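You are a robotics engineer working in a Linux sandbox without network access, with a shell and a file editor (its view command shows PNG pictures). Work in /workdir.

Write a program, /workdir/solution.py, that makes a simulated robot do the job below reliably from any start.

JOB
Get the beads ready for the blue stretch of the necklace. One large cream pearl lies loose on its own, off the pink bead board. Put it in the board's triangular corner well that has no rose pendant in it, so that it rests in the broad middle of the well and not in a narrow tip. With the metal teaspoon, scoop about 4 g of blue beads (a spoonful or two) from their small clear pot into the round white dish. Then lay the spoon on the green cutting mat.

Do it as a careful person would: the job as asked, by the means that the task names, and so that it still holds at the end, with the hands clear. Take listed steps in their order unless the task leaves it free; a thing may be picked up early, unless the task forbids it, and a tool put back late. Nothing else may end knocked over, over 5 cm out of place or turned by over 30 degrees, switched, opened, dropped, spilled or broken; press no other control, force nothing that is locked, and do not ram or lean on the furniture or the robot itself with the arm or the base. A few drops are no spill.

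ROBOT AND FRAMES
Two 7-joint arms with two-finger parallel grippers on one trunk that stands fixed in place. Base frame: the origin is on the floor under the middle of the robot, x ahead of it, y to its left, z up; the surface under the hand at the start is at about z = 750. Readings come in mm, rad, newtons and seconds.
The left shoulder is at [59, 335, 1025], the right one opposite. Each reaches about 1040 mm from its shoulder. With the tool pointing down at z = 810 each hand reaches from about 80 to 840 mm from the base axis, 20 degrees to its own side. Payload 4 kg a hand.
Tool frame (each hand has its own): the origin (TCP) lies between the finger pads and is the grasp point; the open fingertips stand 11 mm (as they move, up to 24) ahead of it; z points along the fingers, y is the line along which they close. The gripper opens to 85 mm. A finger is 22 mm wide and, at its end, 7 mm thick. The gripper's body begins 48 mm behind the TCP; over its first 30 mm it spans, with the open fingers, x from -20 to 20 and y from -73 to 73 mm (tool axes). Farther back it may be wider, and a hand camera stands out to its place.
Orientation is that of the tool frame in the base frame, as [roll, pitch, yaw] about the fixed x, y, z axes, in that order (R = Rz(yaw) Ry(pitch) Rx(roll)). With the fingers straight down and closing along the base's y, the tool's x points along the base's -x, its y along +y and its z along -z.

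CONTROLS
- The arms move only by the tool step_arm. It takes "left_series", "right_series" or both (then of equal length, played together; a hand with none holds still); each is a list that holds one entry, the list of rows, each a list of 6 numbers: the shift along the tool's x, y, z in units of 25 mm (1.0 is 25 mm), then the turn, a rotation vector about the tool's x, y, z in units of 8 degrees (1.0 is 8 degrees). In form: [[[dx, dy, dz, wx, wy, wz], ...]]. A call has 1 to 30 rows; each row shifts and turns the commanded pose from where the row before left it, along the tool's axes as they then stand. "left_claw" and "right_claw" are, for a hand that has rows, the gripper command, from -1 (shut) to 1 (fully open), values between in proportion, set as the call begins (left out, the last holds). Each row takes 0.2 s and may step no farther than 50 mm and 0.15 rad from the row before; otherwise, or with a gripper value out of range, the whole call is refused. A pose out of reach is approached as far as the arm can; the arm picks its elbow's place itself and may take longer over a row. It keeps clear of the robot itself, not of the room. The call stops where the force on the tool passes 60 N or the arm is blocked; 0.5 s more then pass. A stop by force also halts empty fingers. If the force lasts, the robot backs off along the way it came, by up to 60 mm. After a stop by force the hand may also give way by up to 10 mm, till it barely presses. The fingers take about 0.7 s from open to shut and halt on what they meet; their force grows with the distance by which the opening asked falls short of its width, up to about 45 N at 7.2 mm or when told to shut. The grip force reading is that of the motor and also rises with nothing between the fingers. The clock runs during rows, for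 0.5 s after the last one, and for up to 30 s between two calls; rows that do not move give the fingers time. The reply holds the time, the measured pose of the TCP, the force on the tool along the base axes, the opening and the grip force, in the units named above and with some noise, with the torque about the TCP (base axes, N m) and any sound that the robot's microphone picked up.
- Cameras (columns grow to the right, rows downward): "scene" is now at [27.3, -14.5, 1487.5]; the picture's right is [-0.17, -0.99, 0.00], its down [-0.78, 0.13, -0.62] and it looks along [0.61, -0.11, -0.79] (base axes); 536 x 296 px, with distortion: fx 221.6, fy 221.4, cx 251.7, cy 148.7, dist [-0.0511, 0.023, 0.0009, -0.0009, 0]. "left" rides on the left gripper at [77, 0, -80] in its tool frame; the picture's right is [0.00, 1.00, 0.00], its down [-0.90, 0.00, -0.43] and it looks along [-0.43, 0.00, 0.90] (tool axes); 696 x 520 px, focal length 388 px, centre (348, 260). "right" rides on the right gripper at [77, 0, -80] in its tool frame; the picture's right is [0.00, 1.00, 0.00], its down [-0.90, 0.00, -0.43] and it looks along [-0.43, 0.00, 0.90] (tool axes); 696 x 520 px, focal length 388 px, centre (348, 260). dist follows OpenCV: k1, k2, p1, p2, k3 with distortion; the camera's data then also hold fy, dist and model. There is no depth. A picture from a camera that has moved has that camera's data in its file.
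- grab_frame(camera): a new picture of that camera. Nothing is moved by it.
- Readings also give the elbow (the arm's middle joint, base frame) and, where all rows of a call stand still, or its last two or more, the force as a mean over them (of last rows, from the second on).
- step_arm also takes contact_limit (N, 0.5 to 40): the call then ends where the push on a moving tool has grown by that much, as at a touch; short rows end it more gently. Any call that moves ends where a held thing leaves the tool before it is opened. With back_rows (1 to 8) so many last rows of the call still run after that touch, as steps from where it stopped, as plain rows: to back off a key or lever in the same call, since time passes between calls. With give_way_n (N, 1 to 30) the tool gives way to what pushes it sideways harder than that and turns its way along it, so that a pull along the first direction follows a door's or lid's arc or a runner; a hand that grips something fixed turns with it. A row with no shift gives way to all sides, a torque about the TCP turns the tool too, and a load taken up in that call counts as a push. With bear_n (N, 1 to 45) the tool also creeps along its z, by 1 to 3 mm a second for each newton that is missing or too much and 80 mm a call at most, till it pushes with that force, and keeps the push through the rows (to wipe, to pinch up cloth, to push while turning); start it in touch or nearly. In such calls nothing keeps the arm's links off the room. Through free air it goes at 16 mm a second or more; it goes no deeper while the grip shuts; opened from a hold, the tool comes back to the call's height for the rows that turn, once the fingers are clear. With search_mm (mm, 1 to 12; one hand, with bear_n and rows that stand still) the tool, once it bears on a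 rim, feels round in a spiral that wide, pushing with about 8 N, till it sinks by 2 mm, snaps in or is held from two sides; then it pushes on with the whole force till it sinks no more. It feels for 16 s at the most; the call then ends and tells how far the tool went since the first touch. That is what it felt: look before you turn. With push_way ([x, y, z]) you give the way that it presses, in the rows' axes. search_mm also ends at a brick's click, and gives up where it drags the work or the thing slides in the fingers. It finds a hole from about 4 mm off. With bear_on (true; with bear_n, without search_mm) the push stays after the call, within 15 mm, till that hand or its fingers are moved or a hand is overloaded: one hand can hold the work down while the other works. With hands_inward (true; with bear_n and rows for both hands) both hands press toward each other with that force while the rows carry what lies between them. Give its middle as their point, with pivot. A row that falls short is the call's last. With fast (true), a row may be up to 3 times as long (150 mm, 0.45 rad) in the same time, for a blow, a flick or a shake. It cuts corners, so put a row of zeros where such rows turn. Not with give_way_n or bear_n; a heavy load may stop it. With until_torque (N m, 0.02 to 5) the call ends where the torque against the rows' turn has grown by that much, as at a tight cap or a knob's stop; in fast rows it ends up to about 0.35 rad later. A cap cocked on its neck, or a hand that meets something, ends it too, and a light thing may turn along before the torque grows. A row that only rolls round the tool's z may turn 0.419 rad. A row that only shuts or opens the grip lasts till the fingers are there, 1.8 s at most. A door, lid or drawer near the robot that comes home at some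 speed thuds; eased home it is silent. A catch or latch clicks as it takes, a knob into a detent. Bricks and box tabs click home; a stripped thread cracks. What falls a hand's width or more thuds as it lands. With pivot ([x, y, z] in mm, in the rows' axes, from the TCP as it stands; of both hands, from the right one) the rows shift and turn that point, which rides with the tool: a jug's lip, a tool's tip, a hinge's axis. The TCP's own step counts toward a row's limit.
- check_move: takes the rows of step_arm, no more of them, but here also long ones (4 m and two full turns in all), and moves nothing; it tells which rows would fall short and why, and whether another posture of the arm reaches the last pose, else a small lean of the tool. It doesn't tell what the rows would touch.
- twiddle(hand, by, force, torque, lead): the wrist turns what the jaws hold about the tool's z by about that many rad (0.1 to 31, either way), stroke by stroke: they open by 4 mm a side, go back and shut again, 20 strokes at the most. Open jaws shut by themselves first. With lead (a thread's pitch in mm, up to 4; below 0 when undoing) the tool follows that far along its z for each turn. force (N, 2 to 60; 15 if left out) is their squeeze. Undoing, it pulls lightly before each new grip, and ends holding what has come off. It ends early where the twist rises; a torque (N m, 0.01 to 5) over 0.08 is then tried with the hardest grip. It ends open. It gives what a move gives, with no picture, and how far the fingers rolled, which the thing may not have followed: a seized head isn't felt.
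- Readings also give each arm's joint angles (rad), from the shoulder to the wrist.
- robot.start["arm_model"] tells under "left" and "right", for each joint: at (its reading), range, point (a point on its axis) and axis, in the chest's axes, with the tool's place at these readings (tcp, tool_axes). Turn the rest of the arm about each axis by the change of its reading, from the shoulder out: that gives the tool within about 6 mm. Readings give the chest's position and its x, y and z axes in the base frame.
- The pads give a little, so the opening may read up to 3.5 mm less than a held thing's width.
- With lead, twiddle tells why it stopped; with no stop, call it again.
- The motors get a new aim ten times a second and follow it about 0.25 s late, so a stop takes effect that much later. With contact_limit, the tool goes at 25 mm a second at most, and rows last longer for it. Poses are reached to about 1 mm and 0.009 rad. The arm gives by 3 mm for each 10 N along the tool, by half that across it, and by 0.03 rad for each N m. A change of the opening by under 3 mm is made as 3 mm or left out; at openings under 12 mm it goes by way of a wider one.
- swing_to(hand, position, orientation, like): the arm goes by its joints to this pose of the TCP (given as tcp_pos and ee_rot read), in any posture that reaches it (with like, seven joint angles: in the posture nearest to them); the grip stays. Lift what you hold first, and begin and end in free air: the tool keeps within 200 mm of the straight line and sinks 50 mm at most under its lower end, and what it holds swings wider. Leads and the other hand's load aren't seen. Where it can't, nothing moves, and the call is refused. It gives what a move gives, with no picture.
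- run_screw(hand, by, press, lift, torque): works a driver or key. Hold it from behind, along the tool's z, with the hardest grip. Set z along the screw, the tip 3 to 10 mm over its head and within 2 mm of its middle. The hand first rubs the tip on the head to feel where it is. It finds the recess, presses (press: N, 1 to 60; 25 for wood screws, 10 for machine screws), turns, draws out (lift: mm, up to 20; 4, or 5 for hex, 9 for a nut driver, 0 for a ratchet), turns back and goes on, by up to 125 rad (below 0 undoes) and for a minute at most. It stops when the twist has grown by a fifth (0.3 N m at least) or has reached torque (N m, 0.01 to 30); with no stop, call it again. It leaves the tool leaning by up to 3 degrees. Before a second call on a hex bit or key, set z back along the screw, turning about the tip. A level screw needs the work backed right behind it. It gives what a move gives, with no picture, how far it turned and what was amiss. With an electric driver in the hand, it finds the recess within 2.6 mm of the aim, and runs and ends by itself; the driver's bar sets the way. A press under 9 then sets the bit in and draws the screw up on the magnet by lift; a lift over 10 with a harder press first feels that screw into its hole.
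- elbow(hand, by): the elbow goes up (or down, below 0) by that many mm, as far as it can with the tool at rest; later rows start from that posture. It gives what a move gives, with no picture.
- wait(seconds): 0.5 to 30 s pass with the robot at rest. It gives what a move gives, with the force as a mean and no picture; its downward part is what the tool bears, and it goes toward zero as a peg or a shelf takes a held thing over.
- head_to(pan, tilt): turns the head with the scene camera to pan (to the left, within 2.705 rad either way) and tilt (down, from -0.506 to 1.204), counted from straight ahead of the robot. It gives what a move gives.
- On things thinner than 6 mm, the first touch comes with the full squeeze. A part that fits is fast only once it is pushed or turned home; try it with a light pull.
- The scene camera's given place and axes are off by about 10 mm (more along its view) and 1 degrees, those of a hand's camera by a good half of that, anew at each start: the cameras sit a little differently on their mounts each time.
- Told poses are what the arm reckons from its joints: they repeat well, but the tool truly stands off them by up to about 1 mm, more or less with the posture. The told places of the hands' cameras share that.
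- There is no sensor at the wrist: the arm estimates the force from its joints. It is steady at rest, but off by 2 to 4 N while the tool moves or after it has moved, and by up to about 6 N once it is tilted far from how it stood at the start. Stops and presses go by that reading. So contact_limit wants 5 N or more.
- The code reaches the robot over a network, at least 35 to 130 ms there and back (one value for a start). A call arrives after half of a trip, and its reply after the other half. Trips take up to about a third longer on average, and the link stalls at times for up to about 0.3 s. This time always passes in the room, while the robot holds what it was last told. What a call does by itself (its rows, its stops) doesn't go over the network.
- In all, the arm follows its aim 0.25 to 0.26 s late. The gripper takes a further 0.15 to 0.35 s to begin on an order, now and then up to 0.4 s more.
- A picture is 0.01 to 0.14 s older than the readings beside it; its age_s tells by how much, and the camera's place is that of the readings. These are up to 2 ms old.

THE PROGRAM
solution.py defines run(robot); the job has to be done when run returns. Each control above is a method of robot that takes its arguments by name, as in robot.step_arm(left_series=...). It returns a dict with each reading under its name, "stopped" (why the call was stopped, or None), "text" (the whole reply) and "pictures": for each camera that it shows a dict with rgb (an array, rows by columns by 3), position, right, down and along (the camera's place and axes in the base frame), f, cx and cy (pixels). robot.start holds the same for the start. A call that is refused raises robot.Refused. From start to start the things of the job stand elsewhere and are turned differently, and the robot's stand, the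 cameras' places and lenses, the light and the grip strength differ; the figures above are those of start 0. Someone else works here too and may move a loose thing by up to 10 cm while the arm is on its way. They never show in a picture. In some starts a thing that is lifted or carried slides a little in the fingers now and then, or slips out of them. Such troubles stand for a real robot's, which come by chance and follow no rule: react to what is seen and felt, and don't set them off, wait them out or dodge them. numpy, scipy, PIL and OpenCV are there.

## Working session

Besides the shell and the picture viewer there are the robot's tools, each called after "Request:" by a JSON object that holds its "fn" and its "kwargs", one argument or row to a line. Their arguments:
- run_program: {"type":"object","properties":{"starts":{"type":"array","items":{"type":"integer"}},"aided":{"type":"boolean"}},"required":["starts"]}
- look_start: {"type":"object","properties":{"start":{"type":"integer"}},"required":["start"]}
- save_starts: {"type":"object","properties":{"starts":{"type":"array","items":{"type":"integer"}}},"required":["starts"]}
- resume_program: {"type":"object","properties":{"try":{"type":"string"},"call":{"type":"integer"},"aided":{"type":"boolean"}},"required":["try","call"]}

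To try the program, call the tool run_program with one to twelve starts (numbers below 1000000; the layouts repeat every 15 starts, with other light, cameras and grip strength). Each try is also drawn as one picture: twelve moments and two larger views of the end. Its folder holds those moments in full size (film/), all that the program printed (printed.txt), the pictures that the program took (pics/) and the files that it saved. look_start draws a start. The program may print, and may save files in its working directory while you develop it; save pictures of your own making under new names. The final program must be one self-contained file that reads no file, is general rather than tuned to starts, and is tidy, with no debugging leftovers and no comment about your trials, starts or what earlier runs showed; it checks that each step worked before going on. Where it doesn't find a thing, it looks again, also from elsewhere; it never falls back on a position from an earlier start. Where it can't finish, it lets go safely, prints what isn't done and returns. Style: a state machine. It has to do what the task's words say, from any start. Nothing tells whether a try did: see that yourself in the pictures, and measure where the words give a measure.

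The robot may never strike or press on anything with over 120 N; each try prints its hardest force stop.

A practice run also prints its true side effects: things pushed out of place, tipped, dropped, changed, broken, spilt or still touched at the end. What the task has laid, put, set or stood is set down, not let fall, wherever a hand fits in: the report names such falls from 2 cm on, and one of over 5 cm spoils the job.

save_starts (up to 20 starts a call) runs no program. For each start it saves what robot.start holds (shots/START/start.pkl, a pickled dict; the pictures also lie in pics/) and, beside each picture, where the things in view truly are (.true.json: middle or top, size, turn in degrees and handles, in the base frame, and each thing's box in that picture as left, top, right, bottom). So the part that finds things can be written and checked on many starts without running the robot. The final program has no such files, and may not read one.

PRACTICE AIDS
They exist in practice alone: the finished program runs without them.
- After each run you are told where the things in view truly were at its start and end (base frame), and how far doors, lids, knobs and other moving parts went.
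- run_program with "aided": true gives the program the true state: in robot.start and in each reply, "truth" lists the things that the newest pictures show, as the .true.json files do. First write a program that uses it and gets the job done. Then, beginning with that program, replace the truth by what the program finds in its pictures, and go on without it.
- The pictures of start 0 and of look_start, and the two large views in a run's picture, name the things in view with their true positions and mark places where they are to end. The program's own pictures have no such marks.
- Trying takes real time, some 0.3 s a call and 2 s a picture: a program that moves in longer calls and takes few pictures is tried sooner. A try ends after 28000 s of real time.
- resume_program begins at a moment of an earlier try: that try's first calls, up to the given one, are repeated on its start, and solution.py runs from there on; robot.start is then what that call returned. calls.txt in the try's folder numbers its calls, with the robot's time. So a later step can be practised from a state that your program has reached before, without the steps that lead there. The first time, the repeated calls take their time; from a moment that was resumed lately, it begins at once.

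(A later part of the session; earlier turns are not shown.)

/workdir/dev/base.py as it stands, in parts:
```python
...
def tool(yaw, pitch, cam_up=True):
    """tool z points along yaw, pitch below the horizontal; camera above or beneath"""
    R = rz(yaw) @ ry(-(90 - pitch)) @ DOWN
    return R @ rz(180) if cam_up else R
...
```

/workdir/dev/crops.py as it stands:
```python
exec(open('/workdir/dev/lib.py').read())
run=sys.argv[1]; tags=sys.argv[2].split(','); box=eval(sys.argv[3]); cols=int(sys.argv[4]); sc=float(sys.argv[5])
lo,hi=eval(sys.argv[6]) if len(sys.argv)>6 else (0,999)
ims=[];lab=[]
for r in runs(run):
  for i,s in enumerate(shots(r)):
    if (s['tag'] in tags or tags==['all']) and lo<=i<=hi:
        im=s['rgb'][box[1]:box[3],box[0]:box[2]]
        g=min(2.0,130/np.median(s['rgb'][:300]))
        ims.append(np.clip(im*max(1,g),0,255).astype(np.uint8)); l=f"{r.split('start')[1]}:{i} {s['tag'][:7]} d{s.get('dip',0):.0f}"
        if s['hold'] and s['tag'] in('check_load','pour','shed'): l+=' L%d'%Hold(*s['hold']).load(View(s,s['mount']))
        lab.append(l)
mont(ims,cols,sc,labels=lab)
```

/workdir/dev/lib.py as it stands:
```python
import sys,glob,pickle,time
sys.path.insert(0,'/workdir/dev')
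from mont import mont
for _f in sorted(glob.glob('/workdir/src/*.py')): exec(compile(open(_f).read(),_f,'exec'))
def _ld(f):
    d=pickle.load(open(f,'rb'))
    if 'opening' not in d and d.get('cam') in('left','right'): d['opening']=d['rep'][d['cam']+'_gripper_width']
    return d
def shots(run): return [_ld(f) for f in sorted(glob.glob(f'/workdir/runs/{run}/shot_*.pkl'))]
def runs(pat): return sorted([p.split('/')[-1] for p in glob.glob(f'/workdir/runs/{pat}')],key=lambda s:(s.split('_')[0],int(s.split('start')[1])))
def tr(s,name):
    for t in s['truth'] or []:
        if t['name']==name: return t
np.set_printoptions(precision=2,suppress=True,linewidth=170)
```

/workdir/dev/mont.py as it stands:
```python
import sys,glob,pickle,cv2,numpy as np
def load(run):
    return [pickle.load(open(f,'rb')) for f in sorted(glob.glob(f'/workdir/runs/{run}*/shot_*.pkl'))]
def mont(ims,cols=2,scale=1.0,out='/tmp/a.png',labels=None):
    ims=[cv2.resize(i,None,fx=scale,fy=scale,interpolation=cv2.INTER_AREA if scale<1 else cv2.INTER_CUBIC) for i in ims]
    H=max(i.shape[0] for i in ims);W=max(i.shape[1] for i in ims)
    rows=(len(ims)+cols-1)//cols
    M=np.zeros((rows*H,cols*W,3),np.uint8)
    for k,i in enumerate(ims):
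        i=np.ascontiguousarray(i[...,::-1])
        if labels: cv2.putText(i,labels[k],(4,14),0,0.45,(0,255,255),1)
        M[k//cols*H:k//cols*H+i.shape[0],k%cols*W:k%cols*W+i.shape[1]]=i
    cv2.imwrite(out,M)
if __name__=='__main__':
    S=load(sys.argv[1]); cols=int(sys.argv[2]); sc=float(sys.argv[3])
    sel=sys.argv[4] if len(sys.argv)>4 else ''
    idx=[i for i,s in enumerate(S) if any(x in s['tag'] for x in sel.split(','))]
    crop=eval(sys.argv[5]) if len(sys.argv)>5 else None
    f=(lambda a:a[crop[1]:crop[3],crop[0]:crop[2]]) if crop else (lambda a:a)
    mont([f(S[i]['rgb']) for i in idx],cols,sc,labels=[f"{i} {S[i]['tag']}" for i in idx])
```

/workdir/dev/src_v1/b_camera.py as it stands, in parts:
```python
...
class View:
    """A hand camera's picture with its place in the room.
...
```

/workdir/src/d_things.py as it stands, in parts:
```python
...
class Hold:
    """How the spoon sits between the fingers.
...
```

```bash
cd /workdir && cat > dev/sp.py <<'E'
exec(open('/workdir/dev/lib.py').read())
lo,hi=eval(sys.argv[2])
for i,s in enumerate(shots(sys.argv[1])):
    if lo<=i<=hi:
        t=tr(s,'teaspoon'); v=View(s,s['mount']); p=tr(s,'pot of blue beads')
        if t: print(i,s['tag'],s['cam'],round(s['time']),s['opening'],t['centre'],t['yaw'],t['tilt'],t['foot_top_z'],t['handles'][0][2],Hold.FRAME@(v.tool.T@(np.array(t['centre'])-v.tcp)-Hold.PINCH) if s['hold'] else '',p and p['centre'][:2])
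E
python3 dev/sp.py 019_start4 17,29; python3 dev/sp.py 019_start7 44,70;python3 dev/sp.py 019_start2 17,26; python3 dev/crops.py 019_start4 all 150,0,546,520 6 0.7 17,28; cp /tmp/a.png /tmp/b.png;  python3 dev/crops.py 019_start7 all 150,0,546,520 7 0.6 46,66
```

```text
17 shift_spoon left 96 85.3 [497.0, 356.0, 757.0] -52.0 0 [750.0, 764.0] 757.0  [531.0, -141.0]
18 plan_spoon left 118 85.3 [497.0, 356.0, 757.0] -21.0 13 [747.0, 768.0] 757.0  [531.0, -141.0]
19 shift_spoon left 126 85.3 [497.0, 356.0, 757.0] -21.0 13 [747.0, 768.0] 757.0  [531.0, -141.0]
20 plan_spoon left 144 85.3 [478.0, 261.0, 757.0] -20.0 18 [746.0, 769.0] 757.0  [531.0, -141.0]
21 take_spoon right 167 60.5 [478.0, 261.0, 757.0] -20.0 18 [746.0, 769.0] 757.0  [531.0, -141.0]
22 take_spoon right 169 26.3 [478.0, 261.0, 757.0] -20.0 18 [746.0, 769.0] 757.0  [531.0, -141.0]
23 check_load right 178 7.6 [478.0, 261.0, 829.0] -20.0 18 [817.0, 840.0] 828.0 [27.85 -0.08 -0.37] [531.0, -141.0]
24 aim_at_pot right 187 7.6 [469.0, -158.0, 857.0] -42.0 38 [811.0, 903.0] 867.0 [27.52  0.5  -0.36] [531.0, -141.0]
25 scoop right 189 7.6 [508.0, -119.0, 886.0] -45.0 74 [817.0, 955.0] 905.0 [27.45 -0.04 -0.33] [531.0, -141.0]
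26 check_load right 200 2.9 [494.0, -100.0, 835.0] -35.0 67 [817.0, 853.0] 834.0 [25.98  2.6   1.22] [534.0, -137.0]
27 aim_at_pot right 205 2.9 [469.0, -140.0, 857.0] -49.0 74 [811.0, 903.0] 866.0 [26.22  2.32  1.6 ] [534.0, -137.0]
28 plan_spoon right 223 85.3 [505.0, -124.0, 811.0] -9.0 44 [756.0, 866.0] 824.0  [534.0, -137.0]
29 plan_spoon right 226 85.3 [505.0, -124.0, 811.0] -9.0 44 [756.0, 866.0] 824.0  [534.0, -137.0]
44 weigh left 239 6.3 [463.0, 51.0, 861.0] -120.0 34 [815.0, 906.0] 871.0 [ 7.17 -0.02 -2.83] [534.0, 10.0]
45 weigh left 241 6.3 [342.0, 120.0, 861.0] -120.0 34 [815.0, 906.0] 871.0 [ 7.32  0.46 -2.8 ] [534.0, 10.0]
46 aim_at_pot left 249 6.3 [603.0, 13.0, 862.0] -120.0 36 [815.0, 909.0] 873.0 [ 4.32  0.06 -3.29] [534.0, 10.0]
47 plan_spoon left 272 85.1 [420.0, 348.0, 757.0] -69.0 5 [749.0, 765.0] 757.0  [534.0, 10.0]
48 take_spoon left 278 60.3 [420.0, 348.0, 757.0] -69.0 5 [749.0, 765.0] 757.0  [534.0, 10.0]
49 take_spoon left 280 26.3 [420.0, 348.0, 757.0] -69.0 5 [749.0, 765.0] 757.0  [534.0, 10.0]
50 plan_spoon left 296 85.1 [415.0, 372.0, 757.0] -65.0 13 [747.0, 768.0] 757.0  [534.0, 10.0]
51 take_spoon left 301 59.9 [415.0, 372.0, 757.0] -65.0 13 [747.0, 768.0] 757.0  [534.0, 10.0]
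52 take_spoon left 303 25.9 [415.0, 372.0, 757.0] -65.0 13 [747.0, 768.0] 757.0  [534.0, 10.0]
53 check_load left 312 7.8 [414.0, 371.0, 828.0] -65.0 13 [818.0, 839.0] 828.0 [27.54 -0.62 -1.22] [534.0, 10.0]
54 aim_at_pot left 321 3.0 [486.0, 57.0, 854.0] -116.0 93 [808.0, 900.0] 863.0 [28.06 -3.46 -2.24] [534.0, 10.0]
55 check_load left 324 3.0 [487.0, 64.0, 826.0] -114.0 88 [811.0, 842.0] 826.0 [28.39 -3.42 -3.  ] [534.0, 10.0]
56 aim_at_pot left 330 3.0 [596.0, 11.0, 854.0] -131.0 93 [808.0, 900.0] 863.0 [28.63 -2.59 -2.38] [534.0, 10.0]
57 check_load left 332 3.0 [600.0, 18.0, 826.0] -129.0 88 [811.0, 842.0] 826.0 [28.55 -2.48 -2.69] [534.0, 10.0]
58 aim_at_pot left 338 3.0 [596.0, 11.0, 853.0] -131.0 93 [805.0, 901.0] 863.0 [28.53 -2.58 -3.35] [534.0, 10.0]
59 plan_spoon left 365 85.1 [405.0, 367.0, 757.0] -82.0 13 [747.0, 768.0] 757.0  [534.0, 10.0]
60 take_spoon left 370 59.9 [405.0, 367.0, 757.0] -82.0 13 [747.0, 768.0] 757.0  [534.0, 10.0]
61 take_spoon left 372 25.9 [405.0, 367.0, 757.0] -82.0 13 [747.0, 768.0] 757.0  [534.0, 10.0]
62 plan_spoon left 387 85.1 [400.0, 378.0, 757.0] -83.0 18 [746.0, 769.0] 757.0  [534.0, 10.0]
63 take_spoon left 393 59.9 [400.0, 378.0, 757.0] -83.0 18 [746.0, 769.0] 757.0  [534.0, 10.0]
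64 take_spoon left 395 25.9 [400.0, 378.0, 757.0] -83.0 18 [746.0, 769.0] 757.0  [534.0, 10.0]
65 check_load left 404 7.8 [400.0, 377.0, 828.0] -83.0 18 [817.0, 839.0] 828.0 [29.08  0.43 -0.63] [534.0, 10.0]
66 aim_at_pot left 413 7.8 [501.0, 65.0, 855.0] -118.0 36 [810.0, 901.0] 865.0 [28.92 -0.27 -0.76] [534.0, 10.0]
67 scoop left 416 7.8 [551.0, 38.0, 886.0] -120.0 74 [816.0, 955.0] 904.0 [28.1   0.26  0.18] [534.0, 10.0]
68 check_load left 428 3.0 [563.0, 55.0, 832.0] -109.0 71 [814.0, 851.0] 831.0 [28.78  3.02  1.02] [540.0, 7.0]
69 pour left 432 3.0 [414.0, 102.0, 828.0] -109.0 71 [809.0, 847.0] 827.0 [28.56  3.14  0.85] [540.0, 7.0]
70 pour left 443 3.0 [403.0, 82.0, 819.0] -110.0 71 [801.0, 836.0] 819.0 [29.92  2.87 -0.4 ] [540.0, 7.0]
17 take_spoon right 90 60.5 [481.0, 440.0, 757.0] 57.0 0 [750.0, 764.0] 757.0  [470.0, 74.0]
18 take_spoon right 92 26.4 [481.0, 440.0, 757.0] 57.0 0 [750.0, 764.0] 757.0  [470.0, 74.0]
19 check_load right 101 7.7 [480.0, 440.0, 829.0] 58.0 0 [821.0, 837.0] 829.0 [26.65  0.55 -0.8 ] [470.0, 74.0]
20 plan_spoon left 123 85.2 [396.0, 307.0, 757.0] 31.0 5 [749.0, 765.0] 757.0  [470.0, 74.0]
21 take_spoon right 137 60.5 [396.0, 307.0, 757.0] 31.0 5 [749.0, 765.0] 757.0  [470.0, 74.0]
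22 take_spoon right 139 26.4 [396.0, 307.0, 757.0] 31.0 5 [749.0, 765.0] 757.0  [470.0, 74.0]
23 check_load right 148 7.7 [396.0, 307.0, 828.0] 31.0 5 [819.0, 837.0] 828.0 [27.44  0.18 -0.83] [470.0, 74.0]
24 aim_at_pot right 154 7.7 [454.0, 133.0, 856.0] -14.0 35 [809.0, 902.0] 867.0 [24.23 -0.18 -2.76] [470.0, 74.0]
25 scoop right 157 7.7 [436.0, 82.0, 886.0] -13.0 73 [817.0, 955.0] 905.0 [23.67  0.25 -3.75] [470.0, 74.0]
26 check_load right 168 7.7 [417.0, 88.0, 834.0] -15.0 0 [826.0, 841.0] 833.0 [23.74  0.97 -2.66] [470.0, 75.0]
```

View /tmp/b.png

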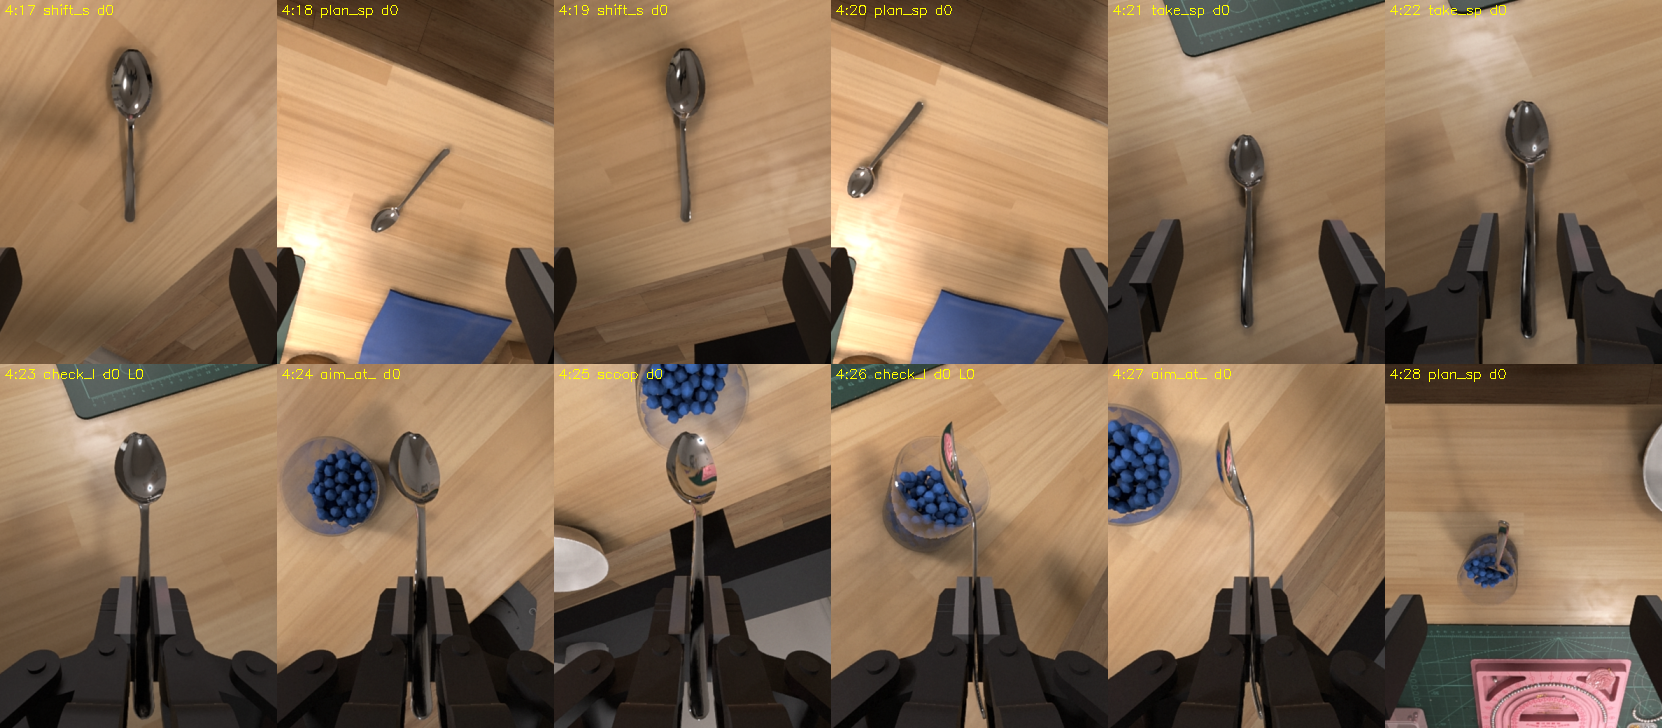

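View /tmp/a.png

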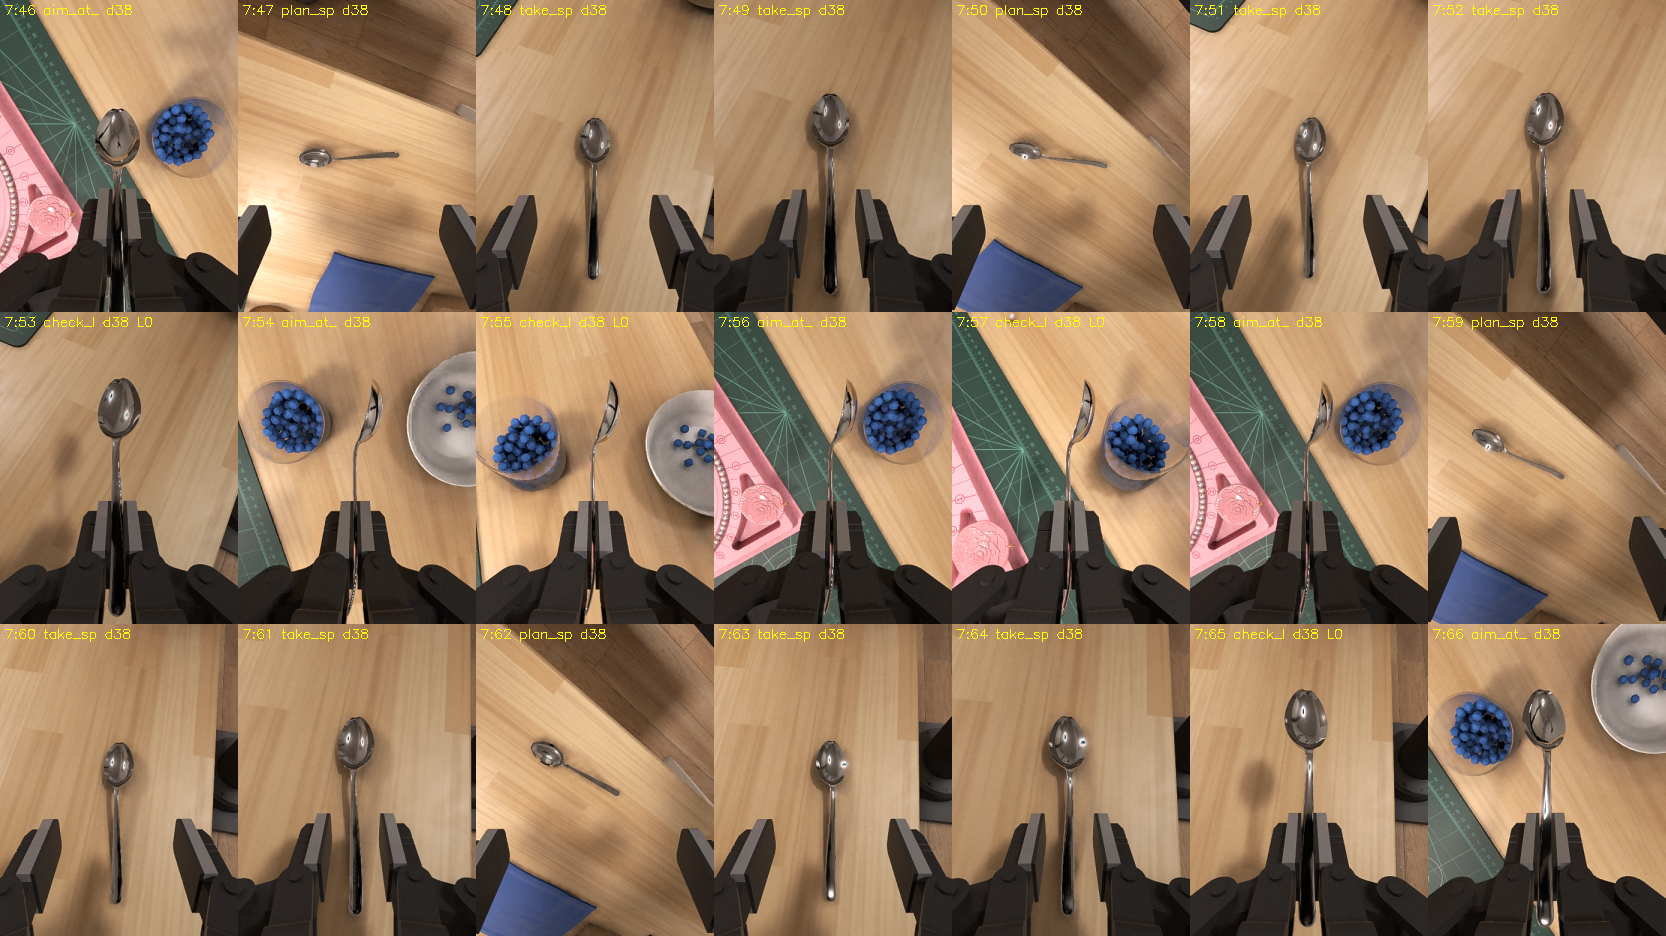

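```bash
cd /workdir; wc -l src/*.py dev/hook.py; cat src/a_head.py src/b_camera.py
```

```text
  106 src/a_head.py
  213 src/b_camera.py
  216 src/c_arm.py
  314 src/d_things.py
  678 src/e_job.py
   55 dev/hook.py
 1582 total
"""Put the loose pearl into the bead board's empty corner well, spoon about 4 g of blue
beads into the dish and lay the spoon on the cutting mat.

Lengths are in mm and angles in degrees, in the robot's base frame, unless noted.
A pose is a pair (position, rotation matrix).
"""
import functools
import itertools

import cv2
import numpy as np
from scipy import ndimage, optimize
from scipy.spatial.transform import Rotation

TABLE = 750.0
MAT_TOP = TABLE + 3.0
UP = np.array([0.0, 0.0, 1.0])
CAMERA_MOUNT = np.array([77.0, 0.0, -80.0])
CAMERA_AXES = np.array([[0.0, -0.903, -0.4296], [1.0, 0.0, 0.0], [0.0, -0.4296, 0.903]])
FINGER_TIP = 24.0
FINGER_HALF_WIDTH = 11.0
FULLY_OPEN = 85.0
AMPLE_ROOM = 0.35


class Setback(Exception):
    """A step did not work out; the state machine decides how to go on."""


# ---------------------------------------------------------------- geometry

def turned(axis, degrees):
    return Rotation.from_euler(axis, degrees, degrees=True).as_matrix()


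def heading(yaw):
    return np.array([np.cos(np.radians(yaw)), np.sin(np.radians(yaw)), 0.0])


def bearing(vector):
    return float(np.degrees(np.arctan2(vector[1], vector[0])))


def wrapped(degrees):
    return (degrees + 180.0) % 360.0 - 180.0


def at_height(point, z):
    return np.array([point[0], point[1], z], float)


def gap(a, b):
    """Distance between two points, seen from above."""
    return float(np.hypot(a[0] - b[0], a[1] - b[1]))


def tool_frame(yaw, pitch=90.0):
    """Fingers point toward yaw, pitch below the horizontal, with the camera on that side."""
    return turned("z", yaw) @ turned("y", pitch - 90.0) @ np.diag([1.0, -1.0, -1.0])


def raised(pose, by):
    return pose[0] + by * UP, pose[1]


def angle_between(first, last):
    """The turn from one pose to another, in rad."""
    return float(np.arccos(np.clip((np.sum(first[1] * last[1]) - 1.0) / 2.0, -1.0, 1.0)))


def aimed(target, distance, yaw, pitch=90.0):
    """The pose from which the hand's camera looks straight at a target."""
    frame = tool_frame(yaw, pitch)
    return np.array(target, float) - frame @ (CAMERA_MOUNT + distance * CAMERA_AXES[:, 2]), frame


def between(first, last, count):
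    """Evenly spaced poses on the straight way from one pose to another, without the first."""
    turn = Rotation.from_matrix(first[1].T @ last[1]).as_rotvec()
    return [(first[0] + (last[0] - first[0]) * k / count,
             first[1] @ Rotation.from_rotvec(turn * k / count).as_matrix())
            for k in range(1, count + 1)]


def subdivided(start, poses, step, turn):
    """The way from start through poses, in steps of at most step mm and turn rad."""
    way = []
    for pose in poses:
        count = max(np.linalg.norm(pose[0] - start[0]) / step, angle_between(start, pose) / turn)
        if count > 0.02:
            way += between(start, pose, int(np.ceil(count)))
            start = pose
    return way or [start]


def rows_along(start, poses):
    """step_arm rows that lead from start through poses, one row each."""
    rows = []
    for pose in poses:
        shift = start[1].T @ (pose[0] - start[0]) / 25.0
        turn = Rotation.from_matrix(start[1].T @ pose[1]).as_rotvec(degrees=True) / 8.0
        rows.append([float(value) for value in (*shift, *turn)])
        start = pose
    return rows


# ---------------------------------------------------------------- cameras

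class View:
    """A hand camera's picture with its place in the room.

    mount corrects the told place: a shift (mm) and a turn (rad), both in the camera's axes.
    """

    def __init__(self, picture, mount=np.zeros(6)):
        self.picture = picture
        self.rgb = np.ascontiguousarray(picture["rgb"])
        self.f = float(picture["f"])
        self.middle = np.array([picture["cx"], picture["cy"]], float) - 0.5
        told = np.column_stack([picture["right"], picture["down"], picture["along"]])
        self.origin = np.array(picture["position"], float) + told @ mount[:3]
        self.axes = told @ Rotation.from_rotvec(mount[3:]).as_matrix()
        self.tool = told @ CAMERA_AXES.T
        self.tcp = np.array(picture["position"], float) - self.tool @ CAMERA_MOUNT

    def project(self, points):
        local = (np.asarray(points, float) - self.origin) @ self.axes
        return self.middle + self.f * local[..., :2] / np.maximum(local[..., 2:], 1e-6)

    def rays(self, pixels):
        flat = (np.asarray(pixels, float) - self.middle) / self.f
        return np.concatenate([flat, np.ones_like(flat[..., :1])], axis=-1) @ self.axes.T

    def on_plane(self, pixels, z):
        rays = self.rays(pixels)
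        return self.origin + rays * ((z - self.origin[2]) / rays[..., 2])[..., None]

    def clear(self):
        """Where the hand's own fingers do not hide the room."""
        half = self.picture["opening"] / 2.0
        tip = np.sqrt(57.5 ** 2 - (half - 5.5) ** 2) - 33.0
        finger = [(12, half - 1.5, tip + 1), (12, half + 9, tip + 1), (12, half - 1.5, tip - 42),
                  (14, half + 20, tip - 16), (14, half + 24, tip - 42)]
        link = [(20, half + 1, tip - 36), (20, half + 20, tip - 36), (20, half + 42, tip - 44),
                (20, 80, tip - 75), (20, half / 2, tip - 75)]
        hidden = np.zeros(self.rgb.shape[:2], np.uint8)
        for part, side in itertools.product((finger, link), (1, -1)):
            corners = np.array([(x * face, y * side, z) for x, y, z in part for face in (1, -1)])
            pixels = np.clip(self.project(self.tcp + corners @ self.tool.T), -3000, 3000)
            cv2.fillConvexPoly(hidden, cv2.convexHull(pixels.astype(np.int32)), 1)
        return hidden == 0

    def sample(self, image, points):
        """The values of an image of this view's size where the points appear."""
        pixels = self.project(points).astype(np.float32)
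        grid = pixels.reshape(-1, pixels.shape[-2], 2)
        values = cv2.remap(image, grid[..., 0], grid[..., 1], cv2.INTER_LINEAR)
        return values.reshape(pixels.shape[:-1] + image.shape[2:])

    def shows(self, points):
        return self.sample(self.clear.astype(np.float32), points) > 0.99

    def tints(self):
        """Log brightness, red over green and blue over green; the last two ignore shadows."""
        logs = np.log(blurred(self.rgb, 0.9) + 6.0)
        return logs.mean(axis=2), logs[..., 0] - logs[..., 1], logs[..., 2] - logs[..., 1]

    def colour(self):
        """How far each pixel is from the white and grey of the room's light."""
        return np.hypot(self.tints[1] - 0.07, self.tints[2] + 0.06)

    def green(self):
        _, red, blue = (blurred(tint, 1.2) for tint in self.tints)
        return opened((red < -0.01) & (blue < 0.10), 2) & self.clear

    def pink(self):
        _, red, blue = (blurred(tint, 1.2) for tint in self.tints)
        return opened((red + 1.3 * blue > 0.13) & (red > 0.12) & (red > blue + 0.08), 1) & self.clear

    def blue(self):
        return np.clip((self.tints[2] - self.tints[1]) / 0.5, 0.0, 1.0) * self.clear


class Chart:
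    """A square grid on a level plane; its rows run along x and its columns along y."""

    def __init__(self, centre, reach, cell, z):
        self.cell, self.z = cell, z
        self.corner = np.array(centre[:2], float) - reach
        steps = np.arange(int(2 * reach / cell) + 1)
        self.points = self.place(np.stack(np.meshgrid(steps, steps, indexing="ij"), axis=-1))

    def place(self, cells):
        flat = self.corner + np.asarray(cells, float) * self.cell
        return np.concatenate([flat, np.full_like(flat[..., :1], self.z)], axis=-1)

    def cells(self, points):
        return (np.asarray(points, float)[..., :2] - self.corner) / self.cell


def blurred(image, sigma):
    return cv2.GaussianBlur(image.astype(np.float32), (0, 0), sigma)


def disc(radius):
    size = 2 * int(round(radius)) + 1
    return cv2.getStructuringElement(cv2.MORPH_ELLIPSE, (size, size))


def opened(mask, radius):
    return cv2.morphologyEx(mask.astype(np.uint8), cv2.MORPH_OPEN, disc(radius)) > 0


def closed(mask, radius):
    return cv2.morphologyEx(mask.astype(np.uint8), cv2.MORPH_CLOSE, disc(radius)) > 0


def grown(mask, radius):
    return cv2.dilate(mask.astype(np.uint8), disc(radius)) > 0


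def fit_outline(view, evidence, outline, guess, spread, searches):
    """Adjust the parameters of an outline so that evidence drops across it.

    outline(parameters) gives short segments that run anticlockwise round the thing, spread
    says how far each parameter may be off, and searches how far to look in each round (mm).
    Returns the parameters and the share of the outline that lies on an edge.
    """
    guess, spread = np.array(guess, float), np.array(spread, float)
    parameters, share = guess, 0.0
    evidence, clear = evidence.astype(np.float32), view.clear.astype(np.float32)
    for search in searches:
        segments = outline(parameters)
        ends = view.project(segments)
        along = ends[:, 1] - ends[:, 0]
        outward = along[:, ::-1] * [-1.0, 1.0] / np.linalg.norm(along, axis=1, keepdims=True)
        scale = view.f / np.linalg.norm(segments.mean(axis=(0, 1)) - view.origin)
        offsets = np.arange(-search * scale - 2.5, search * scale + 2.6, 0.25)
        probes = (ends.mean(axis=1)[:, None] + offsets[:, None] * outward[:, None]).astype(np.float32)
        profiles = cv2.remap(evidence, probes[..., 0], probes[..., 1], cv2.INTER_LINEAR)
        seen = cv2.remap(clear, probes[..., 0], probes[..., 1], cv2.INTER_LINEAR).min(axis=1) > 0.99
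        if seen.sum() < 12:
            return parameters, 0.0
        drops = -ndimage.gaussian_filter1d(profiles, 4.0, axis=1, order=1, mode="nearest")
        best = (drops * (1.0 - 0.3 * (offsets / offsets[-1]) ** 2)).argmax(axis=1)
        strength = np.maximum(drops[np.arange(len(best)), best], 0.0) * seen
        weight = np.minimum(1.0, strength / (np.median(strength[seen]) + 1e-9))
        edge = probes[np.arange(len(best)), best]
        tolerance = max(0.7, 0.2 * search * scale)

        def misses(trial):
            return np.sum((view.project(outline(trial)).mean(axis=1) - edge) * outward, axis=1)

        parameters = optimize.least_squares(
            lambda trial: np.r_[weight * misses(trial) / tolerance, (trial - guess) / spread],
            parameters, loss="soft_l1", x_scale=spread).x
        share = float(np.mean((np.abs(misses(parameters)) < max(1.5, 0.8 * scale)) & (weight > 0.3)))
    return parameters, share


def segments_of(points):
    return np.stack([points[:-1], points[1:]], axis=1)


def circle(centre, radius, z, count=72):
    angles = np.linspace(0.0, 2.0 * np.pi, count + 1)
    return at_height(centre, z) + radius * np.column_stack([np.cos(angles), np.sin(angles), 0.0 * angles])


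def calibrate(pictures, centre):
    """The mount correction with which the mat's print lies at one place in all pictures.

    Returns it with the number of marks that agree.
    """
    chart = Chart(centre, 170.0, 0.5, MAT_TOP)
    sift = cv2.SIFT_create(1500, contrastThreshold=0.015)
    marks = []
    for picture in pictures:
        view = View(picture)
        grey = blurred(view.rgb.mean(axis=2), 0.5)
        relief = view.sample(grey / (blurred(grey, 8.0) + 2.0), chart.points)
        on_mat = ~grown(~closed(view.green, 3), 5)
        inside = view.sample(on_mat.astype(np.uint8), chart.points)
        image = np.clip(100 + 250 * (relief - 1.0), 0, 255).astype(np.uint8)
        found = {key.pt: key.size for key in sift.detect(image, inside)}
        keys, codes = sift.compute(image, [cv2.KeyPoint(*at, max(size, 5.0), 0) for at, size in found.items()])
        if len(keys) < 10:
            continue
        places = chart.place([key.pt[::-1] for key in keys])
        marks.append((picture, places, view.project(places), codes))
    pairs = []
    for (one, places_a, pixels_a, codes_a), (other, places_b, pixels_b, codes_b) in itertools.combinations(marks, 2):
        unlike = np.sqrt(np.maximum(0, (codes_a ** 2).sum(1)[:, None] + (codes_b ** 2).sum(1) - 2 * codes_a @ codes_b.T))
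        unlike[np.linalg.norm(places_a[:, None] - places_b, axis=2) > 45.0] = 1e4
        best = unlike.argmin(axis=1)
        two = np.partition(unlike, 1, axis=1)
        sure = (two[:, 0] < 0.8 * two[:, 1]) & (unlike.argmin(axis=0)[best] == np.arange(len(best)))
        pairs.append((one, pixels_a[sure], other, pixels_b[best[sure]]))
    if not pairs:
        return np.zeros(6), 0

    def misfit(mount):
        return np.concatenate([View(one, mount).on_plane(a, MAT_TOP) - View(other, mount).on_plane(b, MAT_TOP)
                               for one, a, other, b in pairs])[:, :2]

    spread = np.array([8.0, 8.0, 10.0, 0.015, 0.015, 0.015])
    mount = np.zeros(6)
    for scale in (6.0, 2.0, 0.7, 0.4):
        mount = optimize.least_squares(lambda m: np.r_[misfit(m).ravel() / scale, m / spread], mount,
                                       loss="cauchy", x_scale=spread).x
    return mount, int(np.sum(np.linalg.norm(misfit(mount), axis=1) < 1.0))
```

```bash
cd /workdir; cat src/c_arm.py
```

```text
# ---------------------------------------------------------------- arms

class Reach:
    """The arm's kinematics, for judging many ways at once before one is taken."""

    SEEDS = np.array([[0.0, 0.7, swivel, 1.5, *wrist, roll]
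                      for swivel in (-0.4, -1.1)
                      for wrist in ((0.4, 1.2), (0.4, -0.6), (2.0, 1.0), (-1.5, 1.0))
                      for roll in (-1.8, 0.0, 1.8)])

    def __init__(self, start, side):
        model = start["arm_model"][side]
        chest, frame = np.array(start["chest position"]), np.array(start["chest axes"]).T
        self.at = np.array(model["at"])
        self.low, self.high = np.array(model["range"]).T
        self.points = np.array(model["point"]) @ frame.T + chest
        self.axes = np.array(model["axis"]) @ frame.T
        self.axes /= np.linalg.norm(self.axes, axis=1, keepdims=True)
        self.tcp = frame @ model["tcp"] + chest
        self.tool = frame @ np.array(model["tool_axes"]).T
        self.shoulder = self.points[1]

    def forward(self, joints):
        """TCP, tool frame, joint points and joint axes for a batch of postures."""
        frame = np.tile(np.eye(3), (len(joints), 1, 1))
        shift = np.zeros((len(joints), 3))
        points, axes = [], []
        for point, axis, angle in zip(self.points, self.axes, (joints - self.at).T):
            points.append(frame @ point + shift)
            axes.append(frame @ axis)
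            frame = frame @ Rotation.from_rotvec(angle[:, None] * axis).as_matrix()
            shift = points[-1] - frame @ point
        return frame @ self.tcp + shift, frame @ self.tool, np.stack(points, 1), np.stack(axes, 1)

    def solve(self, joints, places, frames, rounds):
        """Postures near the given ones that reach the poses, and the room that each leaves."""
        for _ in range(rounds):
            tcp, tool, points, axes = self.forward(joints)
            turn = Rotation.from_matrix(frames @ tool.transpose(0, 2, 1)).as_rotvec()
            error = np.concatenate([(places - tcp) / 300.0, turn], axis=1)
            lever = np.concatenate([np.cross(axes, tcp[:, None] - points) / 300.0, axes], axis=2)
            normal = lever.transpose(0, 2, 1) @ lever + 1e-3 * np.eye(6)
            step = (lever @ np.linalg.solve(normal, error[..., None]))[..., 0]
            step *= 0.4 / np.maximum(0.4, np.abs(step).max(axis=1, keepdims=True))
            joints = np.clip(joints + step, self.low, self.high)
        room = np.minimum(joints - self.low, self.high - joints) * [1.0, 1.0, 1.0, 0.6, 0.6, 1.3, 0.6]
        elbow_room = (points[:, 3, 2] - TABLE - 220.0) / 400.0
        missed = np.maximum(0.0, np.linalg.norm(error, axis=1) - 0.02)
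        return joints, np.minimum(room.min(axis=1), elbow_room) - 10.0 * missed

    def follow(self, joints, ways):
        """The least room to the arm's limits along each way (equally many poses each)."""
        places = np.array([[pose[0] for pose in way] for way in ways]).swapaxes(0, 1)
        frames = np.array([[pose[1] for pose in way] for way in ways]).swapaxes(0, 1)
        joints = np.broadcast_to(joints, (len(ways), 7))
        place, frame = self.forward(joints)[:2]
        least = np.full(len(ways), np.inf)
        for goal, goal_frame in zip(places, frames):
            turn = Rotation.from_matrix(frame.transpose(0, 2, 1) @ goal_frame).as_rotvec()
            count = 1 + int(max(np.linalg.norm(turn, axis=1).max() / 0.25,
                                np.linalg.norm(goal - place, axis=1).max() / 70.0))
            for part in np.arange(1, count + 1) / count:
                joints, room = self.solve(joints, place + part * (goal - place),
                                          frame @ Rotation.from_rotvec(part * turn).as_matrix(), 3)
                least = np.minimum(least, room)
            place, frame = goal, goal_frame
        return least

    def enter(self, ways):
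        """For each way, the room that its best first posture leaves, and that posture."""
        firsts = {}
        for way in ways:
            firsts.setdefault(way[0][0].tobytes() + way[0][1].tobytes(), way[0])
        count = len(self.SEEDS)
        joints, room = self.solve(np.tile(self.SEEDS, (len(firsts), 1)),
                                  np.repeat([pose[0] for pose in firsts.values()], count, axis=0),
                                  np.repeat([pose[1] for pose in firsts.values()], count, axis=0), 30)
        choices = {}
        for key, postures, rooms in zip(firsts, joints.reshape(-1, count, 7), room.reshape(-1, count)):
            choices[key] = []
            for k in np.argsort(-rooms):
                if rooms[k] > 0 and all(np.abs(postures[k] - other).max() > 0.45 for other in choices[key]):
                    choices[key].append(postures[k])
        trials = [(k, posture) for k, way in enumerate(ways)
                  for posture in choices[way[0][0].tobytes() + way[0][1].tobytes()][:4]]
        best, postures = np.full(len(ways), -1.0), [None] * len(ways)
        if trials:
            rooms = self.follow(np.array([posture for _, posture in trials]), [ways[k] for k, _ in trials])
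            for (k, posture), room in zip(trials, rooms):
                if room > best[k]:
                    best[k], postures[k] = room, posture
        return best, postures


class Link:
    """The robot and its newest readings."""

    def __init__(self, robot):
        self.robot, self.readings = robot, robot.start

    def call(self, control, **orders):
        try:
            return getattr(self.robot, control)(**orders)
        except self.robot.Refused as refusal:
            raise Setback(f"{control} was refused: {refusal}") from refusal

    def act(self, control, **orders):
        self.readings = self.call(control, **orders)
        return self.readings["stopped"]


class Arm:
    """One arm with its gripper and its camera."""

    TRAVEL_HEIGHT = TABLE + 100.0
    LEAST_ROOM = 0.04

    def __init__(self, link, side):
        self.link, self.side = link, side
        self.sign = 1.0 if side == "left" else -1.0
        self.reach = Reach(link.robot.start, side)
        self.mount = np.zeros(6)

    def reading(self, name):
        return self.link.readings[f"{self.side}_{name}"]

    @property
    def pose(self):
        return np.array(self.reading("tcp_pos"), float), Rotation.from_euler("xyz", self.reading("ee_rot")).as_matrix()

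    @property
    def opening(self):
        return float(self.reading("gripper_width"))

    def step(self, rows, opening=None, **limits):
        if opening is not None:
            limits[f"{self.side}_claw"] = float(np.clip(2.0 * opening / FULLY_OPEN - 1.0, -1.0, 1.0))
        return self.link.act("step_arm", **{f"{self.side}_series": [rows]}, **limits)

    def move(self, poses, step=40.0, turn=0.13, opening=None):
        """Go through the poses in straight lines."""
        way = subdivided(self.pose, poses, step, turn)
        for first in range(0, len(way), 29):
            part = way[first:first + 29]
            stopped = self.step(rows_along(self.pose, part + part[-1:]), opening)
            if stopped:
                raise Setback(stopped)
            if np.linalg.norm(self.pose[0] - part[-1][0]) > 8.0 or angle_between(self.pose, part[-1]) > 0.06:
                raise Setback(f"the {self.side} hand fell short of its aim")

    def lower(self, pose):
        """Go slowly toward a pose and stop at a touch; tells whether there was one."""
        way = subdivided(self.pose, [pose], 2.0, 0.05)
        return any(self.step(rows_along(self.pose, way[first:first + 30]), contact_limit=6.0)
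                   for first in range(0, len(way), 30))

    def rise(self):
        self.move([raised(self.pose, max(0.0, self.TRAVEL_HEIGHT - self.pose[0][2]))], 15.0)

    def grip(self, opening):
        self.step([[0.0] * 6] * 6, opening)
        return self.opening

    def look(self):
        picture = self.link.call("grab_frame", camera=self.side)["pictures"][self.side]
        return View({**picture, "opening": self.opening}, self.mount)

    def can(self, poses):
        rows = rows_along(self.pose, poses)
        return "short" not in self.link.call("check_move", **{f"{self.side}_series": [rows]})["text"]

    def lead_ins(self, goal):
        """The ways to a pose at a safe height: turning the short way round and the long way."""
        first, last = (raised(pose, max(0.0, self.TRAVEL_HEIGHT - pose[0][2])) for pose in (self.pose, goal))
        middle = between(first, last, 2)[0]
        return [[first, (middle[0], turned("z", turn) @ middle[1]), last] for turn in (0.0, 180.0)]

    def begin(self, ways, costs=0.0, opening=None, loaded=False):
        """Go to the first pose of the best of some ways, ready to follow it; returns its index."""
        costs = np.broadcast_to(costs, len(ways))
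        leads = [lead + way for way in ways for lead in self.lead_ins(way[0])]
        room = self.reach.follow(self.reading("joint angles"), leads)
        turning = np.array([angle_between(lead[0], lead[1]) + angle_between(lead[1], lead[2]) for lead in leads])
        for k in np.argsort(np.repeat(costs, 2) + 0.03 * turning - np.minimum(room, AMPLE_ROOM) + 9.0 * (room < self.LEAST_ROOM))[:12]:
            if room[k] >= self.LEAST_ROOM and self.can(leads[k]):
                speed = (20.0, 0.09) if loaded else (40.0, 0.13)
                self.move(leads[k][:4], *speed, opening)
                return int(k // 2)
        if not loaded:
            return self.swing_into(ways, costs, opening)
        raise Setback(f"the {self.side} hand has no way to go on")

    def swing_into(self, ways, costs, opening):
        """Take up another posture, high over the table, from which one of the ways can be followed."""
        def aloft(pose):
            return at_height(pose[0] + 0.15 * (self.reach.shoulder - pose[0]), max(pose[0][2], TABLE + 230.0)), pose[1]

        entries = [[aloft(way[0])] + way for way in ways]
        room, postures = self.reach.enter(entries)
        for k in np.argsort(costs - np.minimum(room, AMPLE_ROOM) + 9.0 * (room < self.LEAST_ROOM))[:4]:
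            if room[k] < self.LEAST_ROOM:
                break
            self.rise()
            self.move([aloft(self.pose)])
            place, frame = entries[k][0]
            try:
                self.link.act("swing_to", hand=self.side, position=place.tolist(), like=postures[k].tolist(),
                              orientation=Rotation.from_matrix(frame).as_euler("xyz").tolist())
            except Setback:
                continue
            if self.can(entries[k]):
                self.move(entries[k][:2], opening=opening)
                return int(k)
        raise Setback(f"the {self.side} hand cannot get there")
```

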